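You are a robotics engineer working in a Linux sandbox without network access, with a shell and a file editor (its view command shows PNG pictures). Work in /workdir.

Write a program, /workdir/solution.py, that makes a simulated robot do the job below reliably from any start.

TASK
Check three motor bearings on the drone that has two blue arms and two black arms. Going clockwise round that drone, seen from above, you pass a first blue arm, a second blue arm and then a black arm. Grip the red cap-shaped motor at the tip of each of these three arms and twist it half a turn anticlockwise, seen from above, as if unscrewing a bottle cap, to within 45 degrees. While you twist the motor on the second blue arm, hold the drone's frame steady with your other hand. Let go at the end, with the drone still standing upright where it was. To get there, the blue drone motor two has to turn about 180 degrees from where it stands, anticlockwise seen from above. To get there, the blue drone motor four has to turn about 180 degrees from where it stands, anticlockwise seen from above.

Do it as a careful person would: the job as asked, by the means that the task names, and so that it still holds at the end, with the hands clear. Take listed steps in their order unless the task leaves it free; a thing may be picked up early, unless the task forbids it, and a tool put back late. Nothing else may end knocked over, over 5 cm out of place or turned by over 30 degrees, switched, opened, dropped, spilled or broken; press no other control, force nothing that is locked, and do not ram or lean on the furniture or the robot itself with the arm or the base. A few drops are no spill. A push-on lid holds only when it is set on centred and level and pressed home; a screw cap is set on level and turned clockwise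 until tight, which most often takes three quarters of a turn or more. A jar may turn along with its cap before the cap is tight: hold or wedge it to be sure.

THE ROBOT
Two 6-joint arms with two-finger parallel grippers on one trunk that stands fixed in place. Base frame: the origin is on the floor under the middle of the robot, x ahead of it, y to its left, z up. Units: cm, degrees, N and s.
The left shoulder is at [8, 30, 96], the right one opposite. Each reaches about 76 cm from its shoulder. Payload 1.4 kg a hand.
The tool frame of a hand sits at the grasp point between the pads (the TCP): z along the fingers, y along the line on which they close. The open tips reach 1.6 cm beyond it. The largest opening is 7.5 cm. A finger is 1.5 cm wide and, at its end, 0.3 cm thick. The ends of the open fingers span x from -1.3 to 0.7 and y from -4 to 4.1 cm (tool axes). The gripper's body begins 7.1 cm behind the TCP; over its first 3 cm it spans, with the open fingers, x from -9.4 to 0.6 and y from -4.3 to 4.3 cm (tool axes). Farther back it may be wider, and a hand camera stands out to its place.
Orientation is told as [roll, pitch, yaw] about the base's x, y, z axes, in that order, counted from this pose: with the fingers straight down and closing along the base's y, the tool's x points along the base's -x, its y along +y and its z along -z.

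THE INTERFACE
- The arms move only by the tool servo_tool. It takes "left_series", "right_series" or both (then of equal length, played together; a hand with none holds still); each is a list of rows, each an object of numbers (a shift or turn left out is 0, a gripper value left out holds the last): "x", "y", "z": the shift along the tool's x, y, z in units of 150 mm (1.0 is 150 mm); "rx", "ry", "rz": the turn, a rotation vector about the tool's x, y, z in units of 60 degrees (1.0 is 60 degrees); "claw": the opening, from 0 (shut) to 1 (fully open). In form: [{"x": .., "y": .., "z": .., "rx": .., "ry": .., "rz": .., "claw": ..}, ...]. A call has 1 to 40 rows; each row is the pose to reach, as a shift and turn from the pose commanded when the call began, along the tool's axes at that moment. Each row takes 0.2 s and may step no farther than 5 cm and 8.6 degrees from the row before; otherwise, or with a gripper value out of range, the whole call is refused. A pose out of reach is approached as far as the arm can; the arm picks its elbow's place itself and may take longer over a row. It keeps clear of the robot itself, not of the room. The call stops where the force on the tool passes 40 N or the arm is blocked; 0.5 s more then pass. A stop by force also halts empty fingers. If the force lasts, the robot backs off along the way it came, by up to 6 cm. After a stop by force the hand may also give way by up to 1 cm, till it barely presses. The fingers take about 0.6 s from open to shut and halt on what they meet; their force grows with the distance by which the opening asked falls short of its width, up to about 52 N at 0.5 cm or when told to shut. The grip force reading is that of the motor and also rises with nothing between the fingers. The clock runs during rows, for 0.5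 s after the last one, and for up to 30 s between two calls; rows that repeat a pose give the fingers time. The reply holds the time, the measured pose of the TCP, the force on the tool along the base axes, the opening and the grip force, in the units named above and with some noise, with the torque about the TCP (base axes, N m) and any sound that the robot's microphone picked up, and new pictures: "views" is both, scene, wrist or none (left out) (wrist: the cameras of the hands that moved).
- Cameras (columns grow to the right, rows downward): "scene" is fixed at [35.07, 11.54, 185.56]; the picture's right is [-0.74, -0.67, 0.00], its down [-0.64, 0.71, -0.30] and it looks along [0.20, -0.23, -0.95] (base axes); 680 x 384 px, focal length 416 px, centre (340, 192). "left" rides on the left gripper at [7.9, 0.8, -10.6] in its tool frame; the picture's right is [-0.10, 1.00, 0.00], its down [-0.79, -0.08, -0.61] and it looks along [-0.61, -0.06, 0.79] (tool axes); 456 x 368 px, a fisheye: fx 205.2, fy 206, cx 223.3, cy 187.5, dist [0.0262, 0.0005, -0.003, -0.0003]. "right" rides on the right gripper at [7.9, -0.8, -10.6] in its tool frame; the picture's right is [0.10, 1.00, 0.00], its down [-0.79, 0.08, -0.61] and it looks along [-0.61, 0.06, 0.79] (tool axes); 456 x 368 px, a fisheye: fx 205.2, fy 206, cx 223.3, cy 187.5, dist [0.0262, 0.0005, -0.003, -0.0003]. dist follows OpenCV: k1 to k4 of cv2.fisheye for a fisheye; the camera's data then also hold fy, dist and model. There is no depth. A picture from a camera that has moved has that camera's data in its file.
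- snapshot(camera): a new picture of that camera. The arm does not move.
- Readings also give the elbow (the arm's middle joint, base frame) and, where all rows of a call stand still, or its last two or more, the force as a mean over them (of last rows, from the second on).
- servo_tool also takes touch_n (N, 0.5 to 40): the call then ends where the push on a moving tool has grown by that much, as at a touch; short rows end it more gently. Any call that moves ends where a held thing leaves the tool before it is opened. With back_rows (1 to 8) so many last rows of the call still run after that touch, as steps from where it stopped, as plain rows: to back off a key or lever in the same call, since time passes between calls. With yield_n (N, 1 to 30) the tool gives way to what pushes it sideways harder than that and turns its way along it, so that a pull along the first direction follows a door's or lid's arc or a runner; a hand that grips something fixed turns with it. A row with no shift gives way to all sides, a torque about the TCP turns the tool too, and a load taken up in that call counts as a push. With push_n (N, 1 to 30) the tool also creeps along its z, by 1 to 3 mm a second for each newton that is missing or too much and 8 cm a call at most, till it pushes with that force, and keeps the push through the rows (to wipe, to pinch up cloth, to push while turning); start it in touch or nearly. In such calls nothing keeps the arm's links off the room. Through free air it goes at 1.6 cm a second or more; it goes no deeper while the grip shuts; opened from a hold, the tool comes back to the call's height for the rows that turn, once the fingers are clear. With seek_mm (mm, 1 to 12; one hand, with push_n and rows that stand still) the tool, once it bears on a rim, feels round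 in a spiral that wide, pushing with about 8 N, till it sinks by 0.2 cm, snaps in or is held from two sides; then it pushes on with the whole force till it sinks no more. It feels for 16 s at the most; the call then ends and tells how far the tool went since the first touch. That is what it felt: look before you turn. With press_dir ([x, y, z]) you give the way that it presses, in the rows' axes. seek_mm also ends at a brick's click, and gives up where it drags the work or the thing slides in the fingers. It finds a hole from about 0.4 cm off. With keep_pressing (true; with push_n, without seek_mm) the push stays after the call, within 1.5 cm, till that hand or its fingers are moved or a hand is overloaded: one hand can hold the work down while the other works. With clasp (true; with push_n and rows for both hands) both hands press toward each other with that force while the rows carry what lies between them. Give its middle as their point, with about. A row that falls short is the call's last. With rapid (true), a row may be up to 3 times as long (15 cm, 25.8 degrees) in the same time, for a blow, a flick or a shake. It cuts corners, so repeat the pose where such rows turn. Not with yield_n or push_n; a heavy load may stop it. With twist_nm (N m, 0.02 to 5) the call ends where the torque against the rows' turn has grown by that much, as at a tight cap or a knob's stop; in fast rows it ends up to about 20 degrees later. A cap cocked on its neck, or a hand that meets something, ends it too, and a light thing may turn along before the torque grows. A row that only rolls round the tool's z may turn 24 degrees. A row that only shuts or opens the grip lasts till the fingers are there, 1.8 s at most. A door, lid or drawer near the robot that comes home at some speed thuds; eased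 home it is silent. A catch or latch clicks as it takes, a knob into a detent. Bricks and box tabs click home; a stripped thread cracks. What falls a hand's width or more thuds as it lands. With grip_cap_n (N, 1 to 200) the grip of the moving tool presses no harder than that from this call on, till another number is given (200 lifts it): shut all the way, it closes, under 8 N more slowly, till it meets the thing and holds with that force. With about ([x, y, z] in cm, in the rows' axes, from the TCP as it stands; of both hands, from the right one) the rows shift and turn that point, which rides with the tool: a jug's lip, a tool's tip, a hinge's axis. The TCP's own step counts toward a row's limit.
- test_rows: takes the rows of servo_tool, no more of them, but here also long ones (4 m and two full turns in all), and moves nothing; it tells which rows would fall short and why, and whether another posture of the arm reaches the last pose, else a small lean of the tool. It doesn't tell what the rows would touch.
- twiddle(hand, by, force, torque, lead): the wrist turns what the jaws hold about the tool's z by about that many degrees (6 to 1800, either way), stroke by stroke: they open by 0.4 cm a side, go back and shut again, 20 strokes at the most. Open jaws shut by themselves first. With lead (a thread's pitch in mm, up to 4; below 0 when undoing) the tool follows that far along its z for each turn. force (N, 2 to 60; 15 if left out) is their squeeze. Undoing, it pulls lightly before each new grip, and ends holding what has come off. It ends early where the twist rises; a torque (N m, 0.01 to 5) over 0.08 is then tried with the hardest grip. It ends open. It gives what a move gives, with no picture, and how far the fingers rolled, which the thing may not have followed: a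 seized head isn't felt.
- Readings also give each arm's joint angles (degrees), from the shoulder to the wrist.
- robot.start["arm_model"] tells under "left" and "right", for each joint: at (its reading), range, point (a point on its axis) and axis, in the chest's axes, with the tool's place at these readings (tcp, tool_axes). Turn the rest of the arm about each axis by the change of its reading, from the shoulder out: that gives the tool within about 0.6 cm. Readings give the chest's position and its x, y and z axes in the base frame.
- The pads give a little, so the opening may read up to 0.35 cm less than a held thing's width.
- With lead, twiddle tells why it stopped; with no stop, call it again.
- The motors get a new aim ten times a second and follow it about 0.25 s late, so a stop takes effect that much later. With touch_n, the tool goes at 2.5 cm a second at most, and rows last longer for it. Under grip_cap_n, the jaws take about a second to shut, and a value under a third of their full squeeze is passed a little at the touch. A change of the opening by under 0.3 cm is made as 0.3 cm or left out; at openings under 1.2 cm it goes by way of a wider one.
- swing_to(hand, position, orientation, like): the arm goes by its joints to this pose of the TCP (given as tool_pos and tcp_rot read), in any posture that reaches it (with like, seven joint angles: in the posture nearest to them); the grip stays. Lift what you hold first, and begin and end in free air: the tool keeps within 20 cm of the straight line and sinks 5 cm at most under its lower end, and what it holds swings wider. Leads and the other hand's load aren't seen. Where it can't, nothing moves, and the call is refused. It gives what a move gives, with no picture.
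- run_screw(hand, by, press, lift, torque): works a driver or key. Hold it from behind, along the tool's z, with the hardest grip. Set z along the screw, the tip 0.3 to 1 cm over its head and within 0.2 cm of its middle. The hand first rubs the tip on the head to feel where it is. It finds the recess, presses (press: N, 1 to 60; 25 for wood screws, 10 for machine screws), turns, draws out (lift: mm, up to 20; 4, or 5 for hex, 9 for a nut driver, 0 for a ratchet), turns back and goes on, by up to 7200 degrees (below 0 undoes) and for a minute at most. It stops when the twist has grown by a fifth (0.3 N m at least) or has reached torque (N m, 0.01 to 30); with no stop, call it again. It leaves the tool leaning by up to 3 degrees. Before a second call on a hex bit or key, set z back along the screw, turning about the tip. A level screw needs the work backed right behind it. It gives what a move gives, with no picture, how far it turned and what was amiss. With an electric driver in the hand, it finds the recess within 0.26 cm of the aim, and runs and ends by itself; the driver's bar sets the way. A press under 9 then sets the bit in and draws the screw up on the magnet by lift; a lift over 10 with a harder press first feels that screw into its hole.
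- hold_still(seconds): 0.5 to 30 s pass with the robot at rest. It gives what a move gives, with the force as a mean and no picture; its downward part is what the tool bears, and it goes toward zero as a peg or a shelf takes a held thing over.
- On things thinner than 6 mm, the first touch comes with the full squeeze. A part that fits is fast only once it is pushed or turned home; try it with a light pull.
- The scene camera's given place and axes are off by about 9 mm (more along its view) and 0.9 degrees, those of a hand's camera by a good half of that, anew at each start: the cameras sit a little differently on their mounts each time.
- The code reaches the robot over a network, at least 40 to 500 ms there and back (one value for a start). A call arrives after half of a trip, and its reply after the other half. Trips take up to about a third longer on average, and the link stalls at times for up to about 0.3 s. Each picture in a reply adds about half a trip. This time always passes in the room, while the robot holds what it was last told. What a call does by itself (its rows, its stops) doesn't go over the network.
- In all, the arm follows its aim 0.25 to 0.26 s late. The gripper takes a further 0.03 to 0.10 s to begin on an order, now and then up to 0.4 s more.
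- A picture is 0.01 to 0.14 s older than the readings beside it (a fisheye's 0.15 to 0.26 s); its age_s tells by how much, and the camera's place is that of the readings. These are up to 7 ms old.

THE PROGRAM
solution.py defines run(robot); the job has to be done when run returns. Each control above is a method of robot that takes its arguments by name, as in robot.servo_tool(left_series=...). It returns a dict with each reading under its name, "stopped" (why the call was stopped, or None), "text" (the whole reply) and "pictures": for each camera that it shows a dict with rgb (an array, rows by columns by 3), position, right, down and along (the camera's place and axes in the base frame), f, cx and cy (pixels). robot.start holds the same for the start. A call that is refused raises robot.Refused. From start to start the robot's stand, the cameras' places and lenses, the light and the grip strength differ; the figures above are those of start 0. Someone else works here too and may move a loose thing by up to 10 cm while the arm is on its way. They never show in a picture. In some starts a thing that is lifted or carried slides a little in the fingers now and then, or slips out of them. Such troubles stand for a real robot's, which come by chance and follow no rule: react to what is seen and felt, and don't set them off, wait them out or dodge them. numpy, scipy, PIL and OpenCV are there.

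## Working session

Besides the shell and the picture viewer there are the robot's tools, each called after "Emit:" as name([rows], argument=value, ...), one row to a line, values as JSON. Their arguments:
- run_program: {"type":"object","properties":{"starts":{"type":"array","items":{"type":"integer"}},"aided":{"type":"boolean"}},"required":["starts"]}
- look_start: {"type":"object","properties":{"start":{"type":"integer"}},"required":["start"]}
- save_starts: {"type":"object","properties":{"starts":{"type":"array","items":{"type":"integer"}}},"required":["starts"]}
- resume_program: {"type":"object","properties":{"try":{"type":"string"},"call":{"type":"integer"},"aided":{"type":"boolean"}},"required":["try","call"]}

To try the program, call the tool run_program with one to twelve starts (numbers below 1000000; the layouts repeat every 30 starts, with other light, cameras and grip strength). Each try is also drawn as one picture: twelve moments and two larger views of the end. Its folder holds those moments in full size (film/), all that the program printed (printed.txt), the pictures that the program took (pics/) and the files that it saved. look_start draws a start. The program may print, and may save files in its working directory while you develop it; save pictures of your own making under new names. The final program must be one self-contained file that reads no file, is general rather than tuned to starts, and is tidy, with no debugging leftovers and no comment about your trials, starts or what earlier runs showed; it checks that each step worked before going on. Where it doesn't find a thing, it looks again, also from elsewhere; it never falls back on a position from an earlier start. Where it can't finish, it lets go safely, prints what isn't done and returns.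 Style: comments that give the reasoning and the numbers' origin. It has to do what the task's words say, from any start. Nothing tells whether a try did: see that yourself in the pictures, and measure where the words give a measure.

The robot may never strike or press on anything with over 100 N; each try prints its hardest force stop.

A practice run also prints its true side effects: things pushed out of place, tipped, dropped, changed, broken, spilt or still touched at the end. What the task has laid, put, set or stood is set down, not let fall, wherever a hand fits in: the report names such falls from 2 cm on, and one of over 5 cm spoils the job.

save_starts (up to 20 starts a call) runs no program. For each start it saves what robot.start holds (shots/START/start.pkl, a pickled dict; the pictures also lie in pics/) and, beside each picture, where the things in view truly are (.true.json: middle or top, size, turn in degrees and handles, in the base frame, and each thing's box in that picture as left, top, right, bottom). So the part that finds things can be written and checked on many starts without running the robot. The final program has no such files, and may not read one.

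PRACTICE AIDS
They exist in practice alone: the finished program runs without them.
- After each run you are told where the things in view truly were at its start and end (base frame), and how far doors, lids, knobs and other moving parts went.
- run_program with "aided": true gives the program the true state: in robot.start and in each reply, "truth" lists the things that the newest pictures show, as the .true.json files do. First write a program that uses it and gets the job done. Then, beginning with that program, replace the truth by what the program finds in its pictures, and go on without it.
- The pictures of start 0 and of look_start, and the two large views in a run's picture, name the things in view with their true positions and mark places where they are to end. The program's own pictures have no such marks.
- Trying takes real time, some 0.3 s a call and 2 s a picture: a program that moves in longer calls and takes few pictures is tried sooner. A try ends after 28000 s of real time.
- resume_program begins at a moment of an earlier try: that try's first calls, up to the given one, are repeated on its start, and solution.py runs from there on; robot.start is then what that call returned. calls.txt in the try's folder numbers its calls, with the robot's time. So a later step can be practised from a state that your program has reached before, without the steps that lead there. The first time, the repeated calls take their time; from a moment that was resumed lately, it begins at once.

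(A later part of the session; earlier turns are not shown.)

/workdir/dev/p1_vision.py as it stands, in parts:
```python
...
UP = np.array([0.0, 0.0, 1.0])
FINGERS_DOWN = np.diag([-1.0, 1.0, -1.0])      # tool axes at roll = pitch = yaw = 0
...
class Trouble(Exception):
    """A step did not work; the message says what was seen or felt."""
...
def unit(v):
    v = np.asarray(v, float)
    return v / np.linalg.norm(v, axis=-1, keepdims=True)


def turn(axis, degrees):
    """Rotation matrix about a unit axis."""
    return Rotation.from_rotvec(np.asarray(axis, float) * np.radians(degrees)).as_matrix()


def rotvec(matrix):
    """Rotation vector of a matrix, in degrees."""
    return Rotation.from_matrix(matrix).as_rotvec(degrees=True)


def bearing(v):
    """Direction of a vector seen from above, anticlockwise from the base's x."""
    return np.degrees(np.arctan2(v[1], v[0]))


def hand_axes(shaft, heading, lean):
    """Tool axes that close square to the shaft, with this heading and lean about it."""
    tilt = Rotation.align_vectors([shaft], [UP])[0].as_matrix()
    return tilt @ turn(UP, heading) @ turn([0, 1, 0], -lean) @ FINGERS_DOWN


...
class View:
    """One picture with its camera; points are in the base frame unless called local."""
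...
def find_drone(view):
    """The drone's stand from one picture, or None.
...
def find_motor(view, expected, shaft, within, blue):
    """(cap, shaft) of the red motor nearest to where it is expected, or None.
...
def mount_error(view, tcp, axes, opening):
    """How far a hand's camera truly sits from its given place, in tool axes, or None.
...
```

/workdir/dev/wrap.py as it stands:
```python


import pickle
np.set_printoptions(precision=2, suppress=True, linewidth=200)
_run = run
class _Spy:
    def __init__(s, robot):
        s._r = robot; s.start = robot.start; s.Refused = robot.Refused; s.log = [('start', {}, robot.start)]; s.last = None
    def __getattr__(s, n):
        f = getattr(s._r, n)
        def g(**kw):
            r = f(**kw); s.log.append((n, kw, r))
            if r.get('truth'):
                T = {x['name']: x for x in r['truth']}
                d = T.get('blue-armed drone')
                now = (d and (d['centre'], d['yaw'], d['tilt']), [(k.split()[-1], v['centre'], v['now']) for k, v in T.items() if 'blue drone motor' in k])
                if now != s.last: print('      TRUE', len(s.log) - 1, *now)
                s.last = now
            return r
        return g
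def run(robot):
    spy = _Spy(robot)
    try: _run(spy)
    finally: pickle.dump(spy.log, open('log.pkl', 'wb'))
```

```bash
cd /workdir; cat > dev/p2_arm.py <<'E'


# ---------------------------------------------------------------- arms

MOVING_JOINTS = [0, 1, 3, 4, 5, 6]             # the third of the seven listed joints is fixed
ELBOW = 2
# Straighter than this, the joints' friction reads as 40 N on the tool and stops the arm.
LEAST_ELBOW_BEND = 28.0
# Degrees by which friction makes each joint trail its command; three quarters of
# the usual lag, so that making up for it does not overshoot.
JOINT_LAG = np.array([0.18, 0.6, 0.4, 0.4, 0.33, 0.27])
FULL_OPENING = 7.5


class Link:
    """The robot and its newest readings, shared by both arms."""

    def __init__(self, robot):
        self.robot, self.readings = robot, robot.start

    def call(self, control, **arguments):
        try:
            reply = getattr(self.robot, control)(**arguments)
        except self.robot.Refused as refusal:
            raise Trouble(f"{control} was refused: {refusal}") from refusal
        self.readings = {**self.readings, **reply}
        return reply

    def picture(self, camera):
        return self.call("snapshot", camera=camera)["pictures"][camera]


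class Arm:
    """One arm: its kinematics, its moves and its camera."""

    def __init__(self, link, side):
        self.link, self.side = link, side
        model = link.readings["arm_model"][side]
        chest, frame = np.array(link.readings["chest position"]), np.array(link.readings["chest axes"]).T
        self.zero = np.array(model["at"])[MOVING_JOINTS]
        self.limits = np.array(model["range"])[MOVING_JOINTS].T
        self.pivots = chest + np.array(model["point"])[MOVING_JOINTS] @ frame.T
        self.hinges = unit(np.array(model["axis"])[MOVING_JOINTS]) @ frame.T
        self.zero_tcp = chest + frame @ model["tcp"]
        self.zero_axes = Rotation.from_matrix(frame @ np.array(model["tool_axes"]).T).as_matrix()
        self.trailing = np.zeros(6)            # each joint's last direction of travel, -1 to 1
        self.camera_shift = np.zeros(3)

    def reading(self, name):
        return self.link.readings[f"{self.side}_{name}"]

    @property
    def joints(self):
        return np.array(self.reading("joint angles"))[MOVING_JOINTS]

    @property
    def tcp(self):
        return np.array(self.reading("tool_pos"))

    @property
    def axes(self):
        return Rotation.from_euler("xyz", self.reading("tcp_rot"), degrees=True).as_matrix() @ FINGERS_DOWN

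    @property
    def opening(self):
        return self.reading("gripper_width")

    def forward(self, joints):
        """TCP, tool axes, and each joint's pivot and hinge at these joint angles."""
        spin, shift, pivots, hinges = np.eye(3), np.zeros(3), [], []
        for pivot, hinge, angle in zip(self.pivots, self.hinges, joints - self.zero):
            pivots.append(spin @ pivot + shift)
            hinges.append(spin @ hinge)
            step = turn(hinges[-1], angle)
            spin, shift = step @ spin, step @ (shift - pivots[-1]) + pivots[-1]
        return spin @ self.zero_tcp + shift, spin @ self.zero_axes, np.array(pivots), np.array(hinges)

    def inverse(self, tcp, axes, joints):
        """Joint angles for this pose, starting from the given ones; None if out of reach."""
        lever = 20.0                           # cm per radian, about the hand's length
        for _ in range(60):
            at, at_axes, pivots, hinges = self.forward(joints)
            error = np.concatenate([tcp - at, lever * np.radians(rotvec(axes @ at_axes.T))])
            if np.linalg.norm(error) < 0.005:
                return joints
            slopes = np.concatenate([np.cross(hinges, at - pivots).T, lever * hinges.T])
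            step = np.degrees(np.linalg.solve(slopes.T @ slopes + np.eye(6), slopes.T @ error))
            joints = np.clip(joints + step * min(1.0, 20 / np.abs(step).max()), *self.limits)
        return None

    def reaches(self, tcp, axes):
        """Whether the arm reaches this pose with room left to correct it by a centimetre."""
        joints = self.inverse(tcp, axes, self.joints)
        return (joints is not None and joints[ELBOW] > LEAST_ELBOW_BEND + 12
                and np.abs(self.limits - joints).min() > 4)

    def send(self, rows, **options):
        stopped = self.link.call("servo_tool", **{f"{self.side}_series": rows}, **options)["stopped"]
        if stopped:
            self.trailing = np.zeros(6)        # a stop makes the measured pose the commanded one
            raise Trouble(f"the {self.side} arm stopped ({stopped})")

    def move(self, tcp, axes, pace=2.0, opening=None):
        """Take the TCP along a straight line to this pose, at `pace` cm or twice as many degrees a row.

        A joint that reverses must first take up its lag, so that much is added to its
        command; otherwise the hand would bob by 1.5 cm when the shoulder turns back.
        """
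        joints = self.joints
        start, start_axes = self.forward(joints)[:2]
        shift, swing = tcp - self.tcp, rotvec(self.axes.T @ axes)
        count = int(np.ceil(max(np.linalg.norm(shift), np.linalg.norm(swing) / 2, 0.01) / pace))
        trailing, commands = self.trailing, []
        for share in np.arange(1, count + 1) / count:
            aim = self.inverse(start + share * shift, start_axes @ turn(swing, share), joints)
            if aim is None or aim[ELBOW] < min(LEAST_ELBOW_BEND, self.joints[ELBOW] - 3):
                raise Trouble(f"the {self.side} arm cannot reach {np.round(tcp, 1)}")
            trailing = np.clip(trailing + (aim - joints) / 0.15, -1, 1)
            joints = aim
            commands.append(self.forward(aim + JOINT_LAG * (trailing - self.trailing))[:2])
        self.trailing = trailing
        commands.append(commands[-1])          # lets the arm come to rest
        for first in range(0, len(commands), 40):
            rows = []
            for at, at_axes in commands[first:first + 40]:
                values = [*start_axes.T @ (at - start) / 15, *rotvec(start_axes.T @ at_axes) / 60]
                rows.append(dict(zip(("x", "y", "z", "rx", "ry", "rz"), map(float, values))))
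                if opening is not None:
                    rows[-1]["claw"] = opening / FULL_OPENING
            self.send(rows)
            start, start_axes = at, at_axes

    def jaws(self, opening, **options):
        """Open or shut the fingers and wait for them."""
        self.send([{"claw": opening / FULL_OPENING}] * 2, **options)

    def look(self):
        return View(self.link.picture(self.side), self.axes @ self.camera_shift)
E
cat > dev/p3_task.py <<'E'


# ---------------------------------------------------------------- the job

# For each motor, in the task's order: the hand, and the headings (from the drone's
# turn) between which it swings. First blue: the reach ends on one side, and on the
# other the hand's camera would meet the next drone. Second blue: clear of the hand
# that holds the frame. Black: clear of a neighbour's propeller.
SWINGS = {"first blue": ("right", -22, 8), "second blue": ("right", 10, 70), "black": ("left", -10, 35)}
HELD_FOR = "second blue"
HALF_TURN = 180.0
# At 70 the camera under the hand still clears what lies on the bench; flatter reaches farther.
LEANS = (70, 74, 78, 82, 85)
PINCH_DROP = 0.3                               # pads on cap and bell, 0.6 above the fixed ring
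PINCH_AHEAD = 0.2
SWING_OPENING = 5.2                            # 1.2 clear on each side of the motor
GRIP_FORCE = 20                                # a bearing needs little, and it harms nothing
MOTOR_WIDTHS = (2.35, 3.1)                     # 2.8 across, less what the pads give

# The frame is pinched from above and below on the black arm: this far from its motor
# the arm is flat and free of legs and wires, and its middle lies this far under the cap.
HOLD_INWARD, HOLD_DROP = 7.0, 2.7
HOLD_HEADINGS = (5, 12, 19)                    # across that arm; the later ones spare the wrist
FRAME_WIDTHS = (0.3, 2.3)

ATTEMPTS = 4


def level(shaft, heading):
    """The direction with this heading that is square to the shaft."""
    return hand_axes(shaft, heading, 90)[:, 2]


def pinch_pose(cap, shaft, heading, lean):
    axes = hand_axes(shaft, heading, lean)
    return cap - PINCH_DROP * shaft - PINCH_AHEAD * axes[:, 2], axes


def hold_pose(cap, shaft, inward, heading):
    """The hand rolled on its side, camera to the left, where it still sees the motor."""
    place = cap + HOLD_INWARD * level(shaft, inward) - HOLD_DROP * shaft
    return place, hand_axes(shaft, heading, 90) @ turn(UP, 90)


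class Job:
    """The task's steps, and how far they have got."""

    def __init__(self, robot):
        self.link = Link(robot)
        self.arms = {side: Arm(self.link, side) for side in ("left", "right")}
        self.turned = dict.fromkeys(SWINGS, 0.0)
        self.drone = None
        self.busy = []                         # arms that are away from their waiting place

    def done(self, name):
        return self.turned[name] > HALF_TURN - 5

    # ---- getting about

    def wait_aside(self, arm, heading=0, lean=70):
        """Before the shoulder, above all that stands on the bench and out of the scene camera's way."""
        place = np.array([45.0, arm.pivots[0][1], 108.0])
        arm.move(place, hand_axes(UP, heading, lean), pace=2.5, opening=FULL_OPENING)

    def calibrate(self, arm):
        """Learn where the camera sits from the fingertips, seen against the wall."""
        for heading, lean in ((0, 70), (20, 75), (-20, 75), (0, 85)):
            self.wait_aside(arm, heading, lean)
            shift = mount_error(arm.look(), arm.tcp, arm.axes, arm.opening)
            print('calib', arm.side, shift)  #D
            if shift is not None:
                arm.camera_shift = shift
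                return
        print(f"The {arm.side} camera does not make out its fingertips; its given place is used.")

    def survey(self):
        """Find the drone afresh: from the scene camera, else from a free hand."""
        for _ in range(2):
            drone = find_drone(View(self.link.picture("scene")))
            if drone is not None:
                return drone
        for arm in self.arms.values():
            if arm not in self.busy:
                for inward in (50, 30):
                    self.wait_aside(arm, -np.sign(arm.pivots[0][1]) * inward, 35)
                    drone = find_drone(arm.look())
                    self.wait_aside(arm)
                    if drone is not None:
                        return drone
        raise Trouble("no picture shows a drone with two blue arms")

    def sight(self, arm, name, cap, within):
        """(cap, shaft) of a motor as this hand's camera and readings place it."""
        for _ in range(2):
            found = find_motor(arm.look(), cap, self.drone.shaft, within, "blue" in name)
            if found is not None:
                print('  sight', name, found[0], found[0] - cap, 'in tool', arm.axes.T @ (found[0] - arm.tcp))  #D
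                return found
        raise Trouble(f"the {arm.side} hand does not see the motor on the {name} arm")

    def first_sight(self, arm, name, heading):
        """Look at a motor from far enough for the scene camera's error, up to 5 cm, not to matter."""
        self.busy.append(arm)
        cap, shaft = self.drone.cap(name), self.drone.shaft
        arm.move(cap - 11 * level(shaft, heading) + 10 * UP, hand_axes(shaft, heading, 65), pace=2.5)
        return self.sight(arm, name, cap, 6.5)[0]

    def line_up(self, arm, name, cap, pose_for):
        """Look and nudge till the hand is at pose_for(cap, shaft); gives the cap.

        The joints have play, so only a new picture tells whether a nudge arrived. Along
        the closing line it must be right to a millimetre: a finger that touches first
        shoves the drone and rolls the motor.
        """
        for slack in (1.0, 1.0, 1.5, 2.0, 2.5, 3.0):
            cap, shaft = self.sight(arm, name, cap, 2.0)
            tcp, axes = pose_for(cap, shaft)
            if np.all(np.abs(axes.T @ (tcp - arm.tcp)) < np.minimum(slack * np.array([0.3, 0.1, 0.3]), 0.5)):
                return cap
            arm.move(tcp, axes, pace=1.0)
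        raise Trouble(f"the {arm.side} hand does not come to rest at the {name} arm")

    def check_grip(self, arm, widths, what):
        if not widths[0] < arm.opening < widths[1]:
            raise Trouble(f"the {arm.side} fingers are {arm.opening:.1f} cm apart, so not on {what}")

    def withdraw(self, arm):
        """Let go, draw the fingers back off the drone, rise and go aside."""
        if arm.opening < SWING_OPENING - 0.5:
            arm.jaws(SWING_OPENING)
        ahead = unit(arm.axes[:, 2] * [1, 1, 0])
        on_its_side = abs(arm.axes[2, 1]) > 0.5    # then one finger is under the frame
        arm.move(arm.tcp - 4 * ahead + (0 if on_its_side else 2.5) * UP, arm.axes, pace=1.5)
        arm.move(arm.tcp - 6 * ahead + 9 * UP, hand_axes(UP, bearing(ahead), 65))
        self.wait_aside(arm)
        self.busy.remove(arm)

    def clear_hands(self):
        """Withdraw the hands, the last to come first; one that is stopped tries once more."""
        for arm in self.busy[::-1]:
            try:
                self.withdraw(arm)
            except Trouble:
                self.withdraw(arm)

    # ---- the work

    def hold_frame(self, arm):
        drone = self.drone
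        inward = bearing(drone.hub - drone.cap("black"))
        cap = self.first_sight(arm, "black", drone.yaw + HOLD_HEADINGS[0])
        heading = next((drone.yaw + h for h in HOLD_HEADINGS
                        if arm.reaches(*hold_pose(cap, drone.shaft, inward, drone.yaw + h))), None)
        if heading is None:
            raise Trouble(f"the {arm.side} hand cannot reach the frame")
        tcp, axes = hold_pose(cap, drone.shaft, inward, heading)
        # Roll over while still high, with the fingers dipped so that the wrist stays in its range.
        arm.move(tcp - 8 * axes[:, 2] + 7 * UP, axes @ turn([1, 0, 0], 12), opening=SWING_OPENING)
        for back in (5.0, 3.0, 0.0):
            cap, shaft = self.sight(arm, "black", cap, 3.0)
            tcp, axes = hold_pose(cap, shaft, inward, heading)
            arm.move(tcp - back * axes[:, 2], axes, pace=1.5)
        self.line_up(arm, "black", cap, lambda cap, shaft: hold_pose(cap, shaft, inward, heading))
        arm.jaws(0.0, grip_cap_n=GRIP_FORCE)
        print(' holding', arm.opening, arm.reading('grasp_force'), arm.tcp, arm.reading('contact_force'), arm.joints)  #D
        arm.look()  #D
        self.check_grip(arm, FRAME_WIDTHS, "the frame")

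    def plan_swing(self, arm, name, cap):
        """(first heading, last heading, lean): the widest swing in reach, with the steepest fingers."""
        first, last = self.drone.yaw + np.array(SWINGS[name][1:])
        for cut_first, cut_last in ((0, 0), (5, 0), (10, 0), (0, 10), (15, 0), (0, 15)):
            ends = first + cut_first, last - cut_last
            for lean in LEANS:
                if all(arm.reaches(*pinch_pose(cap, self.drone.shaft, heading, lean)) for heading in ends):
                    return (*ends, lean)
        raise Trouble(f"the {arm.side} hand cannot reach the motor on the {name} arm")

    def twist(self, name, holder=None):
        """Turn a motor by what is left of its half turn, stroke by stroke."""
        arm, shaft = self.arms[SWINGS[name][0]], self.drone.shaft
        middle = self.drone.yaw + np.mean(SWINGS[name][1:])
        cap = self.first_sight(arm, name, middle)
        arm.move(cap - 5 * level(shaft, middle) + 4.5 * UP, hand_axes(shaft, middle, 75), opening=SWING_OPENING)
        cap = self.sight(arm, name, cap, 3.0)[0]
        first, last, lean = self.plan_swing(arm, name, cap)
        print(' plan', first, last, lean)  #D
        tcp, axes = pinch_pose(cap, shaft, last, lean)
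        arm.move(tcp + shaft - axes[:, 2], axes, pace=1.0)

        # The readings' error changes over the swing, so the motor seems to wander by a few
        # millimetres between its ends. The hand follows that, or it would drag the drone.
        wander = np.zeros(3)
        while not self.done(name):
            at_end = self.sight(arm, name, cap, 2.0)[0]
            arm.move(*pinch_pose(at_end - wander, shaft, first, lean), pace=1.5)
            cap = self.line_up(arm, name, at_end - wander, lambda cap, _: pinch_pose(cap, shaft, first, lean))
            wander = at_end - cap
            arm.jaws(0.0, grip_cap_n=GRIP_FORCE)
            self.check_grip(arm, MOTOR_WIDTHS, "the motor")
            if holder:
                self.check_grip(holder, FRAME_WIDTHS, "the frame")
            stroke = min(last - first, HALF_TURN - self.turned[name])
            goal = pinch_pose(cap + wander * stroke / (last - first), shaft, first + stroke, lean)
            print(' gripped', arm.opening, arm.axes.T @ (arm.tcp - pinch_pose(cap, shaft, first, lean)[0]), arm.joints)  #D
            self.stroke(arm, name, goal)
            print(' turned', round(self.turned[name], 1), arm.opening, arm.tcp - goal[0], arm.reading('contact_force'))  #D
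            arm.jaws(SWING_OPENING)

    def stroke(self, arm, name, goal):
        """Swing the gripped motor; what the hand truly turned counts if the motor is still in it."""
        before = arm.axes
        try:
            arm.move(*goal, pace=1.5)
        finally:
            self.check_grip(arm, MOTOR_WIDTHS, "the motor")
            swept = rotvec(arm.axes @ before.T) @ self.drone.shaft
            self.turned[name] += swept
        if swept < 2:
            raise Trouble(f"the motor on the {name} arm does not turn")

    def check_bearing(self, name):
        """One motor's half turn; after a mishap the hands withdraw and begin with a new look."""
        holder = self.arms["left"] if name == HELD_FOR else None
        for attempt in range(1, ATTEMPTS + 1):
            try:
                self.drone = self.survey()
                print(' drone', self.drone)  #D
                if holder:
                    self.hold_frame(holder)
                self.twist(name, holder)
            except Trouble as trouble:
                if attempt == ATTEMPTS and not self.done(name):
                    raise
                print(f"Looking again, as {trouble}.")
            self.clear_hands()
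            if self.done(name):
                return

    def carry_out(self):
        for arm in self.arms.values():
            self.calibrate(arm)
        for name in SWINGS:
            self.check_bearing(name)
        # The drone is found by its motors' heights and places, so only while it stands upright.
        before, after = self.drone, self.survey()
        if np.linalg.norm((after.hub - before.hub)[:2]) > 4:
            raise Trouble("the drone no longer stands where it did")


def run(robot):
    job = Job(robot)
    try:
        job.carry_out()
    except Trouble as trouble:
        print(f"Not finished: {trouble}.")
        try:
            job.clear_hands()
        except Trouble as stuck:
            print(f"The hands are not clear: {stuck}.")
    for name, angle in job.turned.items():
        print(f"Motor on the {name} arm: turned by {angle:.0f} degrees{'' if job.done(name) else ', not done'}.")
E
cat > dev/build.sh <<'E'
cd /workdir; cat dev/p1_vision.py dev/p2_arm.py dev/p3_task.py > dev/sol.py
if [ "$1" = final ]; then grep -v '  #D$' dev/sol.py > solution.py; else cat dev/sol.py dev/wrap.py > solution.py; fi
python3 -c "import solution"
E
sh dev/build.sh; cd dev; python3 - <<'E'
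from sol import *
np.set_printoptions(precision=2,suppress=True)
a=hand_axes(UP,0,90)@turn(UP,90); print(a); print(a@turn([1,0,0],12))
E
```

```text
[[-0.  0.  1.]
 [ 1.  0.  0.]
 [-0.  1. -0.]]
[[-0.    0.21  0.98]
 [ 1.    0.   -0.  ]
 [-0.    0.98 -0.21]]
```

Emit:
run_program(starts=[0], aided=true)

```text
start 0: the program ran to its end; ended at 259 s after 158 calls; force stops 0; side effects: none; picture: runs/008_start0/film.png
truly, at the start (base frame, cm): blue-armed drone middle [69.4, -2.8, 88.0], turned -90.0 degrees; blue drone motor one middle [46.7, -10.1, 90.8], turned to -0.0 degrees (shut 0.0, open 360.0); blue drone motor two middle [61.0, 16.2, 88.2], turned to 0.0 degrees (shut 0.0, open 360.0); blue drone motor four middle [77.7, -21.4, 92.7], turned to -0.0 degrees (shut 0.0, open 360.0); long usb cable middle [59.8, 33.1, 77.9]; two-pin plug middle [60.0, -32.7, 76.7], turned -86.0 degrees; adapter cord middle [60.0, -24.4, 76.6]; small battery red lead middle [61.5, 31.4, 76.4]; small battery black lead middle [61.9, 31.3, 76.5]; short usb cable middle [62.8, 32.3, 77.5]; slim battery middle [61.6, 17.9, 77.7], turned 168.0 degrees; long cable small plug middle [55.0, 48.9, 76.3], turned 0.0 degrees; green-label battery middle [64.8, 25.2, 77.5], turned 168.0 degrees; short cable small plug middle [59.0, 45.9, 76.3], turned 0.0 degrees; grey battery plug middle [58.3, -12.6, 76.4], turned -177.0 degrees; big battery middle [64.5, 20.6, 77.8], turned 162.0 degrees
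truly, at the end (base frame, cm): blue-armed drone middle [69.8, -2.9, 88.0], turned -89.0 degrees; blue drone motor one middle [47.3, -10.7, 90.8], turned to 181.3 degrees (shut 0.0, open 360.0); blue drone motor two middle [61.1, 15.9, 88.2], turned to 176.2 degrees (shut 0.0, open 360.0); blue drone motor four middle [78.6, -21.3, 92.7], turned to 171.0 degrees (shut 0.0, open 360.0); skid drone motor three middle [70.9, -28.2, 90.1], turned to 0.0 degrees (shut 0.0, open 360.0); two-pin plug middle [60.0, -32.7, 76.7], turned -86.0 degrees; long usb cable middle [59.8, 33.1, 77.9]; adapter cord middle [60.0, -24.4, 76.6]; short usb cable middle [62.8, 32.3, 77.5]; silver-nut propeller middle [69.5, 10.4, 92.2], turned -90.0 degrees; small battery red lead middle [61.5, 31.4, 76.4]; small battery black lead middle [61.9, 31.3, 76.5]; black drone motor one middle [69.5, 10.4, 90.0], turned to -0.0 degrees (shut 0.0, open 360.0); slim battery middle [61.6, 17.9, 77.7], turned 168.0 degrees; green-label battery middle [64.8, 25.2, 77.5], turned 168.0 degrees; big battery middle [64.5, 20.6, 77.8], turned 162.0 degrees
truly, parts that move: blue drone motor one turns from 0 (shut) to 360 (open) degrees: -0 at the start, -0 to 181.3 on the way, 181.3 at the end; blue drone motor two turns from 0 (shut) to 360 (open) degrees: 0 at the start, -1.5 to 176.2 on the way, 176.2 at the end; blue drone motor four turns from 0 (shut) to 360 (open) degrees: -0 at the start, -0.5 to 171 on the way, 171 at the end; skid drone motor three turns from 0 (shut) to 360 (open) degrees: 0 at the start, 0 to 0 on the way, 0 at the end; printer power key slides from 0 (shut) to 2 (open) mm: -0 at the start, -0 to -0 on the way, -0 at the end; black drone motor one turns from 0 (shut) to 360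 (open) degrees: -0 at the start, -0 to -0 on the way, -0 at the end; skid drone motor one turns from 0 (shut) to 360 (open) degrees: 0 at the start, 0 to 0 on the way, 0 at the end; black drone motor two turns from 0 (shut) to 360 (open) degrees: -0 at the start, -0 to -0 on the way, -0 at the end
.16  0.2 ]
      TRUE 132 ([69.7, -3.0, 88.0], -87.0, 0) [('one', [47.4, -11.3, 90.8], 181.3), ('two', [60.5, 15.6, 88.2], -1.5), ('four', [78.8, -21.2, 92.7], 171.0)]
 gripped 2.7 [ 0.32 -0.06 -0.15] [ 15.7  33.7 114.1 -40.1  95.6   8.1]
      TRUE 133 ([69.7, -3.0, 88.0], -88.0, 0) [('one', [47.3, -11.0, 90.8], 181.3), ('two', [60.8, 15.7, 88.2], 44.3), ('four', [78.7, -21.3, 92.7], 171.0)]
 turned 45.3 2.7 [-0.1  -0.18 -0.15] [-5.3, 2.8, 0.5]
  sight black [61.5  16.31 89.2 ] [ 0.58  0.51 -0.26] in tool [-0.79 -0.1   0.41]
  sight black [61.08 15.94 89.51] [-0.19  0.02 -0.19] in tool [-0.06 -0.13  0.08]
  sight black [61.07 15.94 89.48] [-0.01 -0.   -0.02] in tool [-0.16  0.03  0.11]
      TRUE 140 ([69.7, -3.0, 88.0], -88.0, 0) [('one', [47.4, -11.1, 90.8], 181.3), ('two', [60.7, 15.7, 88.2], 43.5), ('four', [78.7, -21.3, 92.7], 171.0)]
 gripped 2.73 [-0.1   0.   -0.03] [ 15.3  33.7 113.  -39.1  95.4   8.1]
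      TRUE 141 ([69.8, -3.0, 88.0], -88.0, 0) [('one', [47.3, -10.9, 90.8], 181.3), ('two', [60.9, 15.8, 88.2], 89.2), ('four', [78.6, -21.3, 92.7], 171.0)]
 turned 90.0 2.73 [-0.23 -0.19 -0.06] [-5.4, 3.3, -0.4]
  sight black [61.61 16.33 89.22] [ 0.54  0.39 -0.26] in tool [-0.43 -0.09  0.37]
  sight black [61.22 15.93 89.52] [ 0.04 -0.03  0.02] in tool [-0.32 -0.    0.14]
      TRUE 146 ([69.8, -3.0, 88.0], -88.0, 0) [('one', [47.3, -11.0, 90.8], 181.3), ('two', [60.9, 15.8, 88.2], 88.2), ('four', [78.6, -21.3, 92.7], 171.0)]
 gripped 2.73 [-0.18  0.01 -0.04] [ 15.6  33.8 112.8 -39.4  96.4   7.4]
      TRUE 147 ([69.8, -2.9, 88.0], -88.0, 0) [('one', [47.3, -10.9, 90.8], 181.3), ('two', [60.9, 15.8, 88.2], 132.4), ('four', [78.6, -21.3, 92.7], 171.0)]
 turned 134.2 2.73 [-0.3  -0.14 -0.  ] [-4.9, 2.7, 0.3]
  sight black [61.62 16.32 89.22] [ 0.4   0.39 -0.3 ] in tool [-0.36 -0.11  0.37]
  sight black [61.31 16.01 89.55] [0.09 0.08 0.03] in tool [-0.35 -0.04  0.12]
      TRUE 152 ([69.8, -3.0, 88.0], -88.0, 0) [('one', [47.3, -10.9, 90.8], 181.3), ('two', [60.9, 15.8, 88.2], 131.4), ('four', [78.6, -21.3, 92.7], 171.0)]
 gripped 2.7 [-0.1   0.03 -0.08] [ 15.4  33.9 112.9 -39.7  96.    7.8]
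      TRUE 153 ([69.8, -2.9, 88.0], -89.0, 0) [('one', [47.3, -10.7, 90.8], 181.3), ('two', [61.1, 15.9, 88.2], 176.2), ('four', [78.6, -21.3, 92.7], 171.0)]
 turned 178.9 2.7 [-0.13 -0.11  0.01] [-4.8, 4.1, 0.4]
Motor on the first blue arm: turned by 180 degrees.
Motor on the second blue arm: turned by 180 degrees.
Motor on the black arm: turned by 179 degrees.
```

```bash
cd /workdir; head -92 runs/008_start0/printed.txt | sed -e "s/('one'/(1/;s/('two'/(2/;s/('four'/(4/" | cut -c1-170; ls runs/008_start0/pics | grep -E 'left.png' | tr '\n' ' '
```

```text
      TRUE 1 ([69.4, -2.8, 88.0], -90.0, 0) [(1, [46.7, -10.1, 90.8], -0.0), (2, [61.0, 16.2, 88.2], 0.0), (4, [77.7, -21.4, 92.7], -0.0)]
calib left [ 0.38 -0.45  0.41]
calib right [-0.16  0.09 -0.48]
 drone Drone(hub=array([69.22, -3.55, 88.58]), yaw=np.float64(0.12633973073491234))
  sight first blue [ 77.78 -20.64  95.23] [0.17 1.69 4.4 ] in tool [ 0.56  2.64 11.89]
  sight first blue [ 78.35 -21.21  95.28] [ 0.58 -0.57  0.04] in tool [ 2.65 -0.08  6.57]
 plan -21.873660269265088 8.126339730734912 85
  sight first blue [ 77.61 -21.56  95.5 ] [-0.74 -0.34  0.22] in tool [ 0.72 -0.43  0.46]
  sight first blue [ 77.62 -21.44  95.33] [ 0.    0.11 -0.17] in tool [ 0.07  0.15 -0.07]
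  sight first blue [ 77.67 -21.38  95.48] [0.05 0.07 0.16] in tool [-1.33  0.08  0.2 ]
  sight first blue [ 77.6  -21.45  95.47] [-0.06 -0.08 -0.02] in tool [ 0.13 -0.01  0.11]
      TRUE 18 ([69.4, -2.8, 88.0], -90.0, 0) [(1, [46.7, -10.1, 90.8], 0.0), (2, [61.0, 16.2, 88.2], 0.0), (4, [77.7, -21.4, 92.7], -0.5)]
 gripped 2.62 [-0.67  0.05  0.1 ] [ 15.2  67.6  48.2 -24.2 127.7  -4. ]
      TRUE 19 ([69.4, -2.8, 88.0], -90.0, 0) [(1, [46.8, -10.3, 90.8], -0.0), (2, [61.0, 16.1, 88.2], -0.0), (4, [77.8, -21.4, 92.7], 30.2)]
 turned 30.7 2.62 [0.14 0.12 0.75] [5.1, 1.9, -0.5]
  sight first blue [ 77.71 -21.47  95.63] [ 0.11 -0.01  0.16] in tool [ 0.06 -0.01  0.21]
  sight first blue [ 77.73 -21.39  95.3 ] [ 0.03 -0.03 -0.3 ] in tool [-0.27  0.09  0.47]
      TRUE 24 ([69.4, -2.9, 88.0], -90.0, 0) [(1, [46.8, -10.2, 90.8], -0.0), (2, [61.0, 16.1, 88.2], -0.0), (4, [77.8, -21.4, 92.7], 29.4)]
 gripped 2.7 [ 0.18 -0.07 -0.31] [ 15.2  67.1  50.2 -24.2 127.6  -2.9]
      TRUE 25 ([69.6, -2.9, 88.0], -89.0, 0) [(1, [47.0, -10.6, 90.8], -0.0), (2, [60.9, 15.9, 88.2], -0.0), (4, [78.2, -21.4, 92.7], 58.3)]
 turned 60.7 2.7 [-0.   -0.06 -0.14] [6.9, 1.1, -1.7]
      TRUE 26 ([69.6, -2.9, 88.0], -89.0, 0) [(1, [47.0, -10.6, 90.8], -0.0), (2, [60.9, 15.9, 88.2], -0.0), (4, [78.2, -21.4, 92.7], 58.4)]
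  sight first blue [ 78.03 -21.44  95.65] [ 0.3  -0.05  0.35] in tool [-0.56 -0.01  0.5 ]
  sight first blue [ 78.08 -21.37  95.27] [ 0.02 -0.   -0.05] in tool [0.16 0.09 0.39]
  sight first blue [ 78.12 -21.36  95.35] [0.05 0.01 0.08] in tool [-0.36 -0.06  0.21]
      TRUE 32 ([69.6, -2.9, 88.0], -89.0, 0) [(1, [47.1, -10.6, 90.8], -0.0), (2, [60.9, 15.9, 88.2], -0.0), (4, [78.2, -21.4, 92.7], 56.0)]
 gripped 2.67 [-0.04  0.04  0.04] [ 15.2  70.   45.  -23.3 127.5  -4.8]
      TRUE 33 ([69.6, -2.9, 88.0], -89.0, 0) [(1, [47.1, -10.6, 90.8], -0.0), (2, [60.9, 15.9, 88.2], 0.0), (4, [78.2, -21.4, 92.7], 85.6)]
 turned 91.3 2.67 [ 0.06 -0.02 -0.01] [6.9, 1.6, -1.4]
  sight first blue [ 78.13 -21.42  95.68] [ 0.   -0.06  0.33] in tool [-0.59 -0.02  0.25]
  sight first blue [ 78.18 -21.34  95.28] [-0.04 -0.   -0.11] in tool [-0.13 -0.02  0.35]
      TRUE 38 ([69.6, -2.9, 88.0], -89.0, 0) [(1, [47.1, -10.6, 90.8], 0.0), (2, [60.9, 15.9, 88.2], 0.0), (4, [78.3, -21.3, 92.7], 84.6)]
 gripped 2.7 [-0.16 -0.02 -0.16] [ 15.1  69.1  45.7 -22.1 127.5  -2.9]
      TRUE 39 ([69.7, -3.0, 88.0], -88.0, 0) [(1, [47.3, -11.0, 90.8], -0.0), (2, [60.8, 15.8, 88.2], 0.0), (4, [78.5, -21.3, 92.7], 114.2)]
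 turned 121.5 2.7 [ 0.08 -0.    0.07] [7.9, 2.1, -0.7]
  sight first blue [ 78.38 -21.39  95.61] [ 0.2  -0.05  0.34] in tool [-0.34  0.01  0.37]
  sight first blue [ 78.49 -21.27  95.28] [0.05 0.03 0.07] in tool [-0.29  0.11  0.49]
  sight first blue [ 78.58 -21.27  95.26] [ 0.09 -0.   -0.02] in tool [-0.46  0.02  0.26]
      TRUE 46 ([69.7, -3.0, 88.0], -88.0, 0) [(1, [47.3, -11.0, 90.8], -0.0), (2, [60.8, 15.8, 88.2], 0.0), (4, [78.6, -21.3, 92.7], 113.7)]
 gripped 2.7 [ 0.19 -0.01 -0.09] [ 15.1  71.6  42.  -21.4 127.5  -4.7]
      TRUE 47 ([69.7, -3.0, 88.0], -88.0, 0) [(1, [47.3, -11.1, 90.8], -0.0), (2, [60.7, 15.7, 88.2], 0.0), (4, [78.6, -21.3, 92.7], 144.0)]
 turned 151.9 2.7 [ 0.07 -0.04 -0.24] [6.7, 0.9, -0.8]
  sight first blue [ 78.52 -21.32  95.73] [-0.06 -0.04  0.46] in tool [-1.09 -0.06  0.34]
  sight first blue [ 78.65 -21.28  95.35] [-0.06 -0.07 -0.03] in tool [ 0.32 -0.01  0.2 ]
  sight first blue [ 78.71 -21.25  95.3 ] [ 0.06  0.03 -0.05] in tool [0.22 0.08 0.16]
  sight first blue [ 78.77 -21.25  95.42] [ 0.05 -0.01  0.11] in tool [-0.91 -0.    0.27]
  sight first blue [ 78.67 -21.24  95.31] [-0.09  0.01 -0.11] in tool [-0.04 -0.07  0.1 ]
      TRUE 58 ([69.7, -3.0, 88.0], -88.0, 0) [(1, [47.3, -11.1, 90.8], -0.0), (2, [60.6, 15.7, 88.2], 0.0), (4, [78.7, -21.2, 92.7], 142.4)]
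 gripped 2.67 [-0.16  0.05  0.08] [ 15.1  72.5  39.8 -20.4 127.2  -4.4]
      TRUE 59 ([69.7, -3.0, 88.0], -88.0, 0) [(1, [47.4, -11.3, 90.8], -0.0), (2, [60.6, 15.6, 88.2], 0.0), (4, [78.8, -21.3, 92.7], 171.0)]
 turned 180.2 2.67 [ 0.17 -0.03  0.04] [8.4, 1.2, -0.1]
 drone Drone(hub=array([69.53, -3.81, 88.5 ]), yaw=np.float64(2.4498985208954025))
  sight black [61.27 15.33 88.95] [0.89 0.71 2.7 ] in tool [ 1.49  1.45 13.76]
  sight black [61.5  15.45 88.65] [ 0.23  0.12 -0.29] in tool [ 7.64 -3.49  6.64]
  sight black [61.05 15.89 89.2 ] [-0.44  0.44  0.55] in tool [7.05 3.24 2.25]
  sight black [60.96 15.87 89.17] [-0.09 -0.01 -0.03] in tool [6.62 2.71 0.6 ]
  sight black [60.86 15.95 89.06] [-0.1   0.08 -0.11] in tool [ 6.74  2.45 -2.42]
  sight black [60.81 15.9  89.13] [-0.05 -0.05  0.07] in tool [ 6.43  3.52 -2.36]
  sight black [60.78 15.75 89.12] [-0.03 -0.15 -0.01] in tool [ 6.52  2.4  -2.31]
  sight black [60.82 15.67 89.11] [ 0.05 -0.09 -0.01] in tool [ 6.55  2.74 -2.26]
      TRUE 81 ([69.7, -3.0, 88.0], -88.0, 0) [(1, [47.4, -11.3, 90.8], -0.0), (2, [60.6, 15.6, 88.2], 0.0), (4, [78.8, -21.2, 92.7], 171.0)]
 holding 1.49 21.1 [63.8   8.96 87.33] [1.8, -0.7, 0.4] [ 33.2  63.9  87.9 -59.2 130.  -80.8]
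  sight second blue [47.66 -9.98 93.36] [0.44 2.29 4.51] in tool [-1.1   2.05 13.94]
  sight second blue [ 47.5  -10.17  93.3 ] [-0.16 -0.2  -0.06] in tool [3.   0.08 6.05]
 plan 12.449898520895402 72.4498985208954 70
  sight second blue [ 47.43 -10.47  92.68] [-0.07 -0.3  -0.62] in tool [1.58 0.1  1.6 ]
  sight second blue [ 47.22 -10.41  92.9 ] [-0.21  0.06  0.22] in tool [-0.43  0.08 -0.08]
      TRUE 91 ([69.7, -3.0, 88.0], -88.0, 0) [(1, [47.4, -11.3, 90.8], 0.2), (2, [60.5, 15.6, 88.2], -0.0), (4, [78.8, -21.2, 92.7], 171.0)]
 gripped 2.67 [ 0.03 -0.04  0.24] [ 32.7  10.5 135.8 -35.3 111.1   1.2]
      TRUE 92 ([69.7, -3.0, 88.0], -87.0, 0) [(1, [47.4, -11.3, 90.8], 60.6), (2, [60.5, 15.6, 88.2], -0.0), (4, [78.8, -21.3, 92.7], 171.0)]
 turned 60.4 2.7 [-0.12 -0.   -0.09] [-4.8, -0.4, -0.1]
      TRUE 93 ([69.7, -3.0, 88.0], -87.0, 0) [(1, [47.4, -11.3, 90.8], 60.6), (2, [60.5, 15.6, 88.2], -0.0), (4, [78.8, -21.2, 92.7], 171.0)]
  sight second blue [ 47.23 -10.7   92.7 ] [ 0.01 -0.28 -0.2 ] in tool [-0.11  0.1  -0.17]
  sight second blue [ 47.26 -10.39  92.91] [ 0.24  0.24 -0.  ] in tool [-0.33  0.19  0.59]
  sight second blue [ 47.17 -10.45  92.88] [-0.09 -0.06 -0.03] in tool [-0.24  0.06 -0.02]
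      TRUE 99 ([69.7, -3.0, 88.0], -87.0, 0) [(1, [47.4, -11.3, 90.8], 60.5), (2, [60.5, 15.6, 88.2], -0.0), (4, [78.8, -21.2, 92.7], 171.0)]
 gripped 2.67 [-0.32 -0.08  0.21] [ 32.8  10.1 135.4 -34.6 111.5   1.2]
      TRUE 100 ([69.7, -3.0, 88.0], -87.0, 0) [(1, [47.3, -11.4, 90.8], 121.5), (2, [60.5, 15.6, 88.2], -0.0), (4, [78.8, -21.3, 92.7], 171.0)]
 turned 121.1 2.67 [0.05 0.22 0.15] [-5.0, 1.3, -0.1]
  sight second blue [ 47.2  -10.72  92.68] [ 0.03 -0.27 -0.2 ] in tool [-0.25 -0.11  0.13]
  sight second blue [ 47.17 -10.46  92.9 ] [0.03 0.03 0.03] in tool [-0.48  0.05  0.31]
      TRUE 105 ([69.7, -3.0, 88.0], -87.0, 0) [(1, [47.3, -11.3, 90.8], 121.8), (2, [60.5, 15.6, 88.2], -0.0), (4, [78.8, -21.3, 92.7], 171.0)]
 gripped 2.7 [ 0.18 -0.02 -0.22] [ 32.9   9.3 136.1 -33.4 111.2   2.3]
      TRUE 106 ([69.7, -3.0, 88.0], -87.0, 0) [(1, [47.4, -11.3, 90.8], 181.3), (2, [60.5, 15.6, 88.2], -0.0), (4, [78.8, -21.2, 92.7], 171.0)]
 turned 180.4 2.73 [-0.05 -0.14 -0.04] [-8.1, -0.7, -0.5]
 drone Drone(hub=array([69.52, -3.83, 88.45]), yaw=np.float64(2.530933550648342))
  sight black [60.92 15.33 88.9 ] [0.58 0.75 2.71] in tool [ 1.53  1.09 13.7 ]
  sight black [61.13 15.79 89.11] [0.21 0.46 0.21] in tool [2.88 0.93 6.11]
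 plan -7.469066449351658 37.53093355064834 70
  sight black [61.15 16.18 88.97] [ 0.02  0.39 -0.14] in tool [0.91 0.31 1.86]
  sight black [61.41 15.76 89.65] [ 0.26 -0.42  0.68] in tool [-1.04 -0.56  0.23]
  sight black [60.99 15.52 89.61] [-0.42 -0.23 -0.04] in tool [-0.43 -0.43 -0.37]
000_left.png 002_left.png 080_left.png 083_left.png 085_left.png 087_left.png 090_left.png 092_left.png 094_left.png 096_left.png 099_left.png 141_left.png 143_left.png 145_left.png 148_left.png 150_left.png 152_left.png 154_left.png 156_left.png 161_left.png 163_left.png 165_left.png 170_left.png 172_left.png 177_left.png 179_left.png 
```

View /workdir/runs/008_start0/film.png

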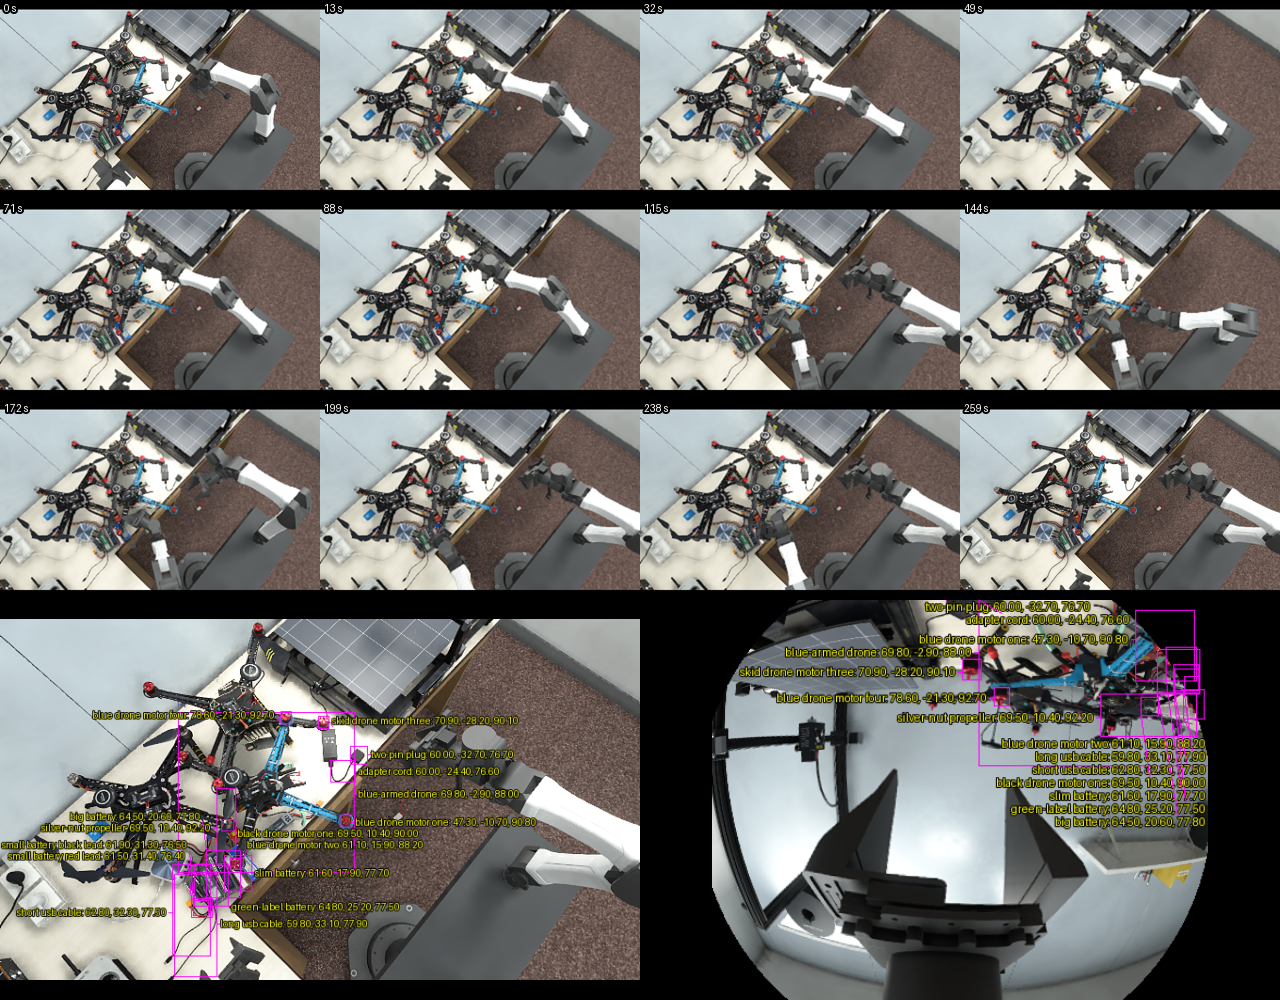

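```bash
cd /workdir; python3 - <<'E'
from PIL import Image
import numpy as np
fs=['085_left','096_left','099_left']
W=Image.new('RGB',(1500,1300))
for j,f in enumerate(fs):
    i=Image.open(f'runs/008_start0/pics/{f}.png').convert('RGB')
    i=Image.fromarray((255*(np.array(i)/255)**0.65).astype('uint8')).rotate(90,expand=True).resize((500,620),Image.LANCZOS)
    W.paste(i,(j*500,0))
import glob
i=Image.open(sorted(glob.glob('runs/008_start0/film/07*'))[0]).convert('RGB'); print(i.size)
w,h=i.size
W.paste(i.crop((int(w*.1),int(h*.35),int(w*.75),h)).resize((1200,680),Image.LANCZOS),(0,620))
W.save('/tmp/a.png')
E
```

```text
(640, 400)
```

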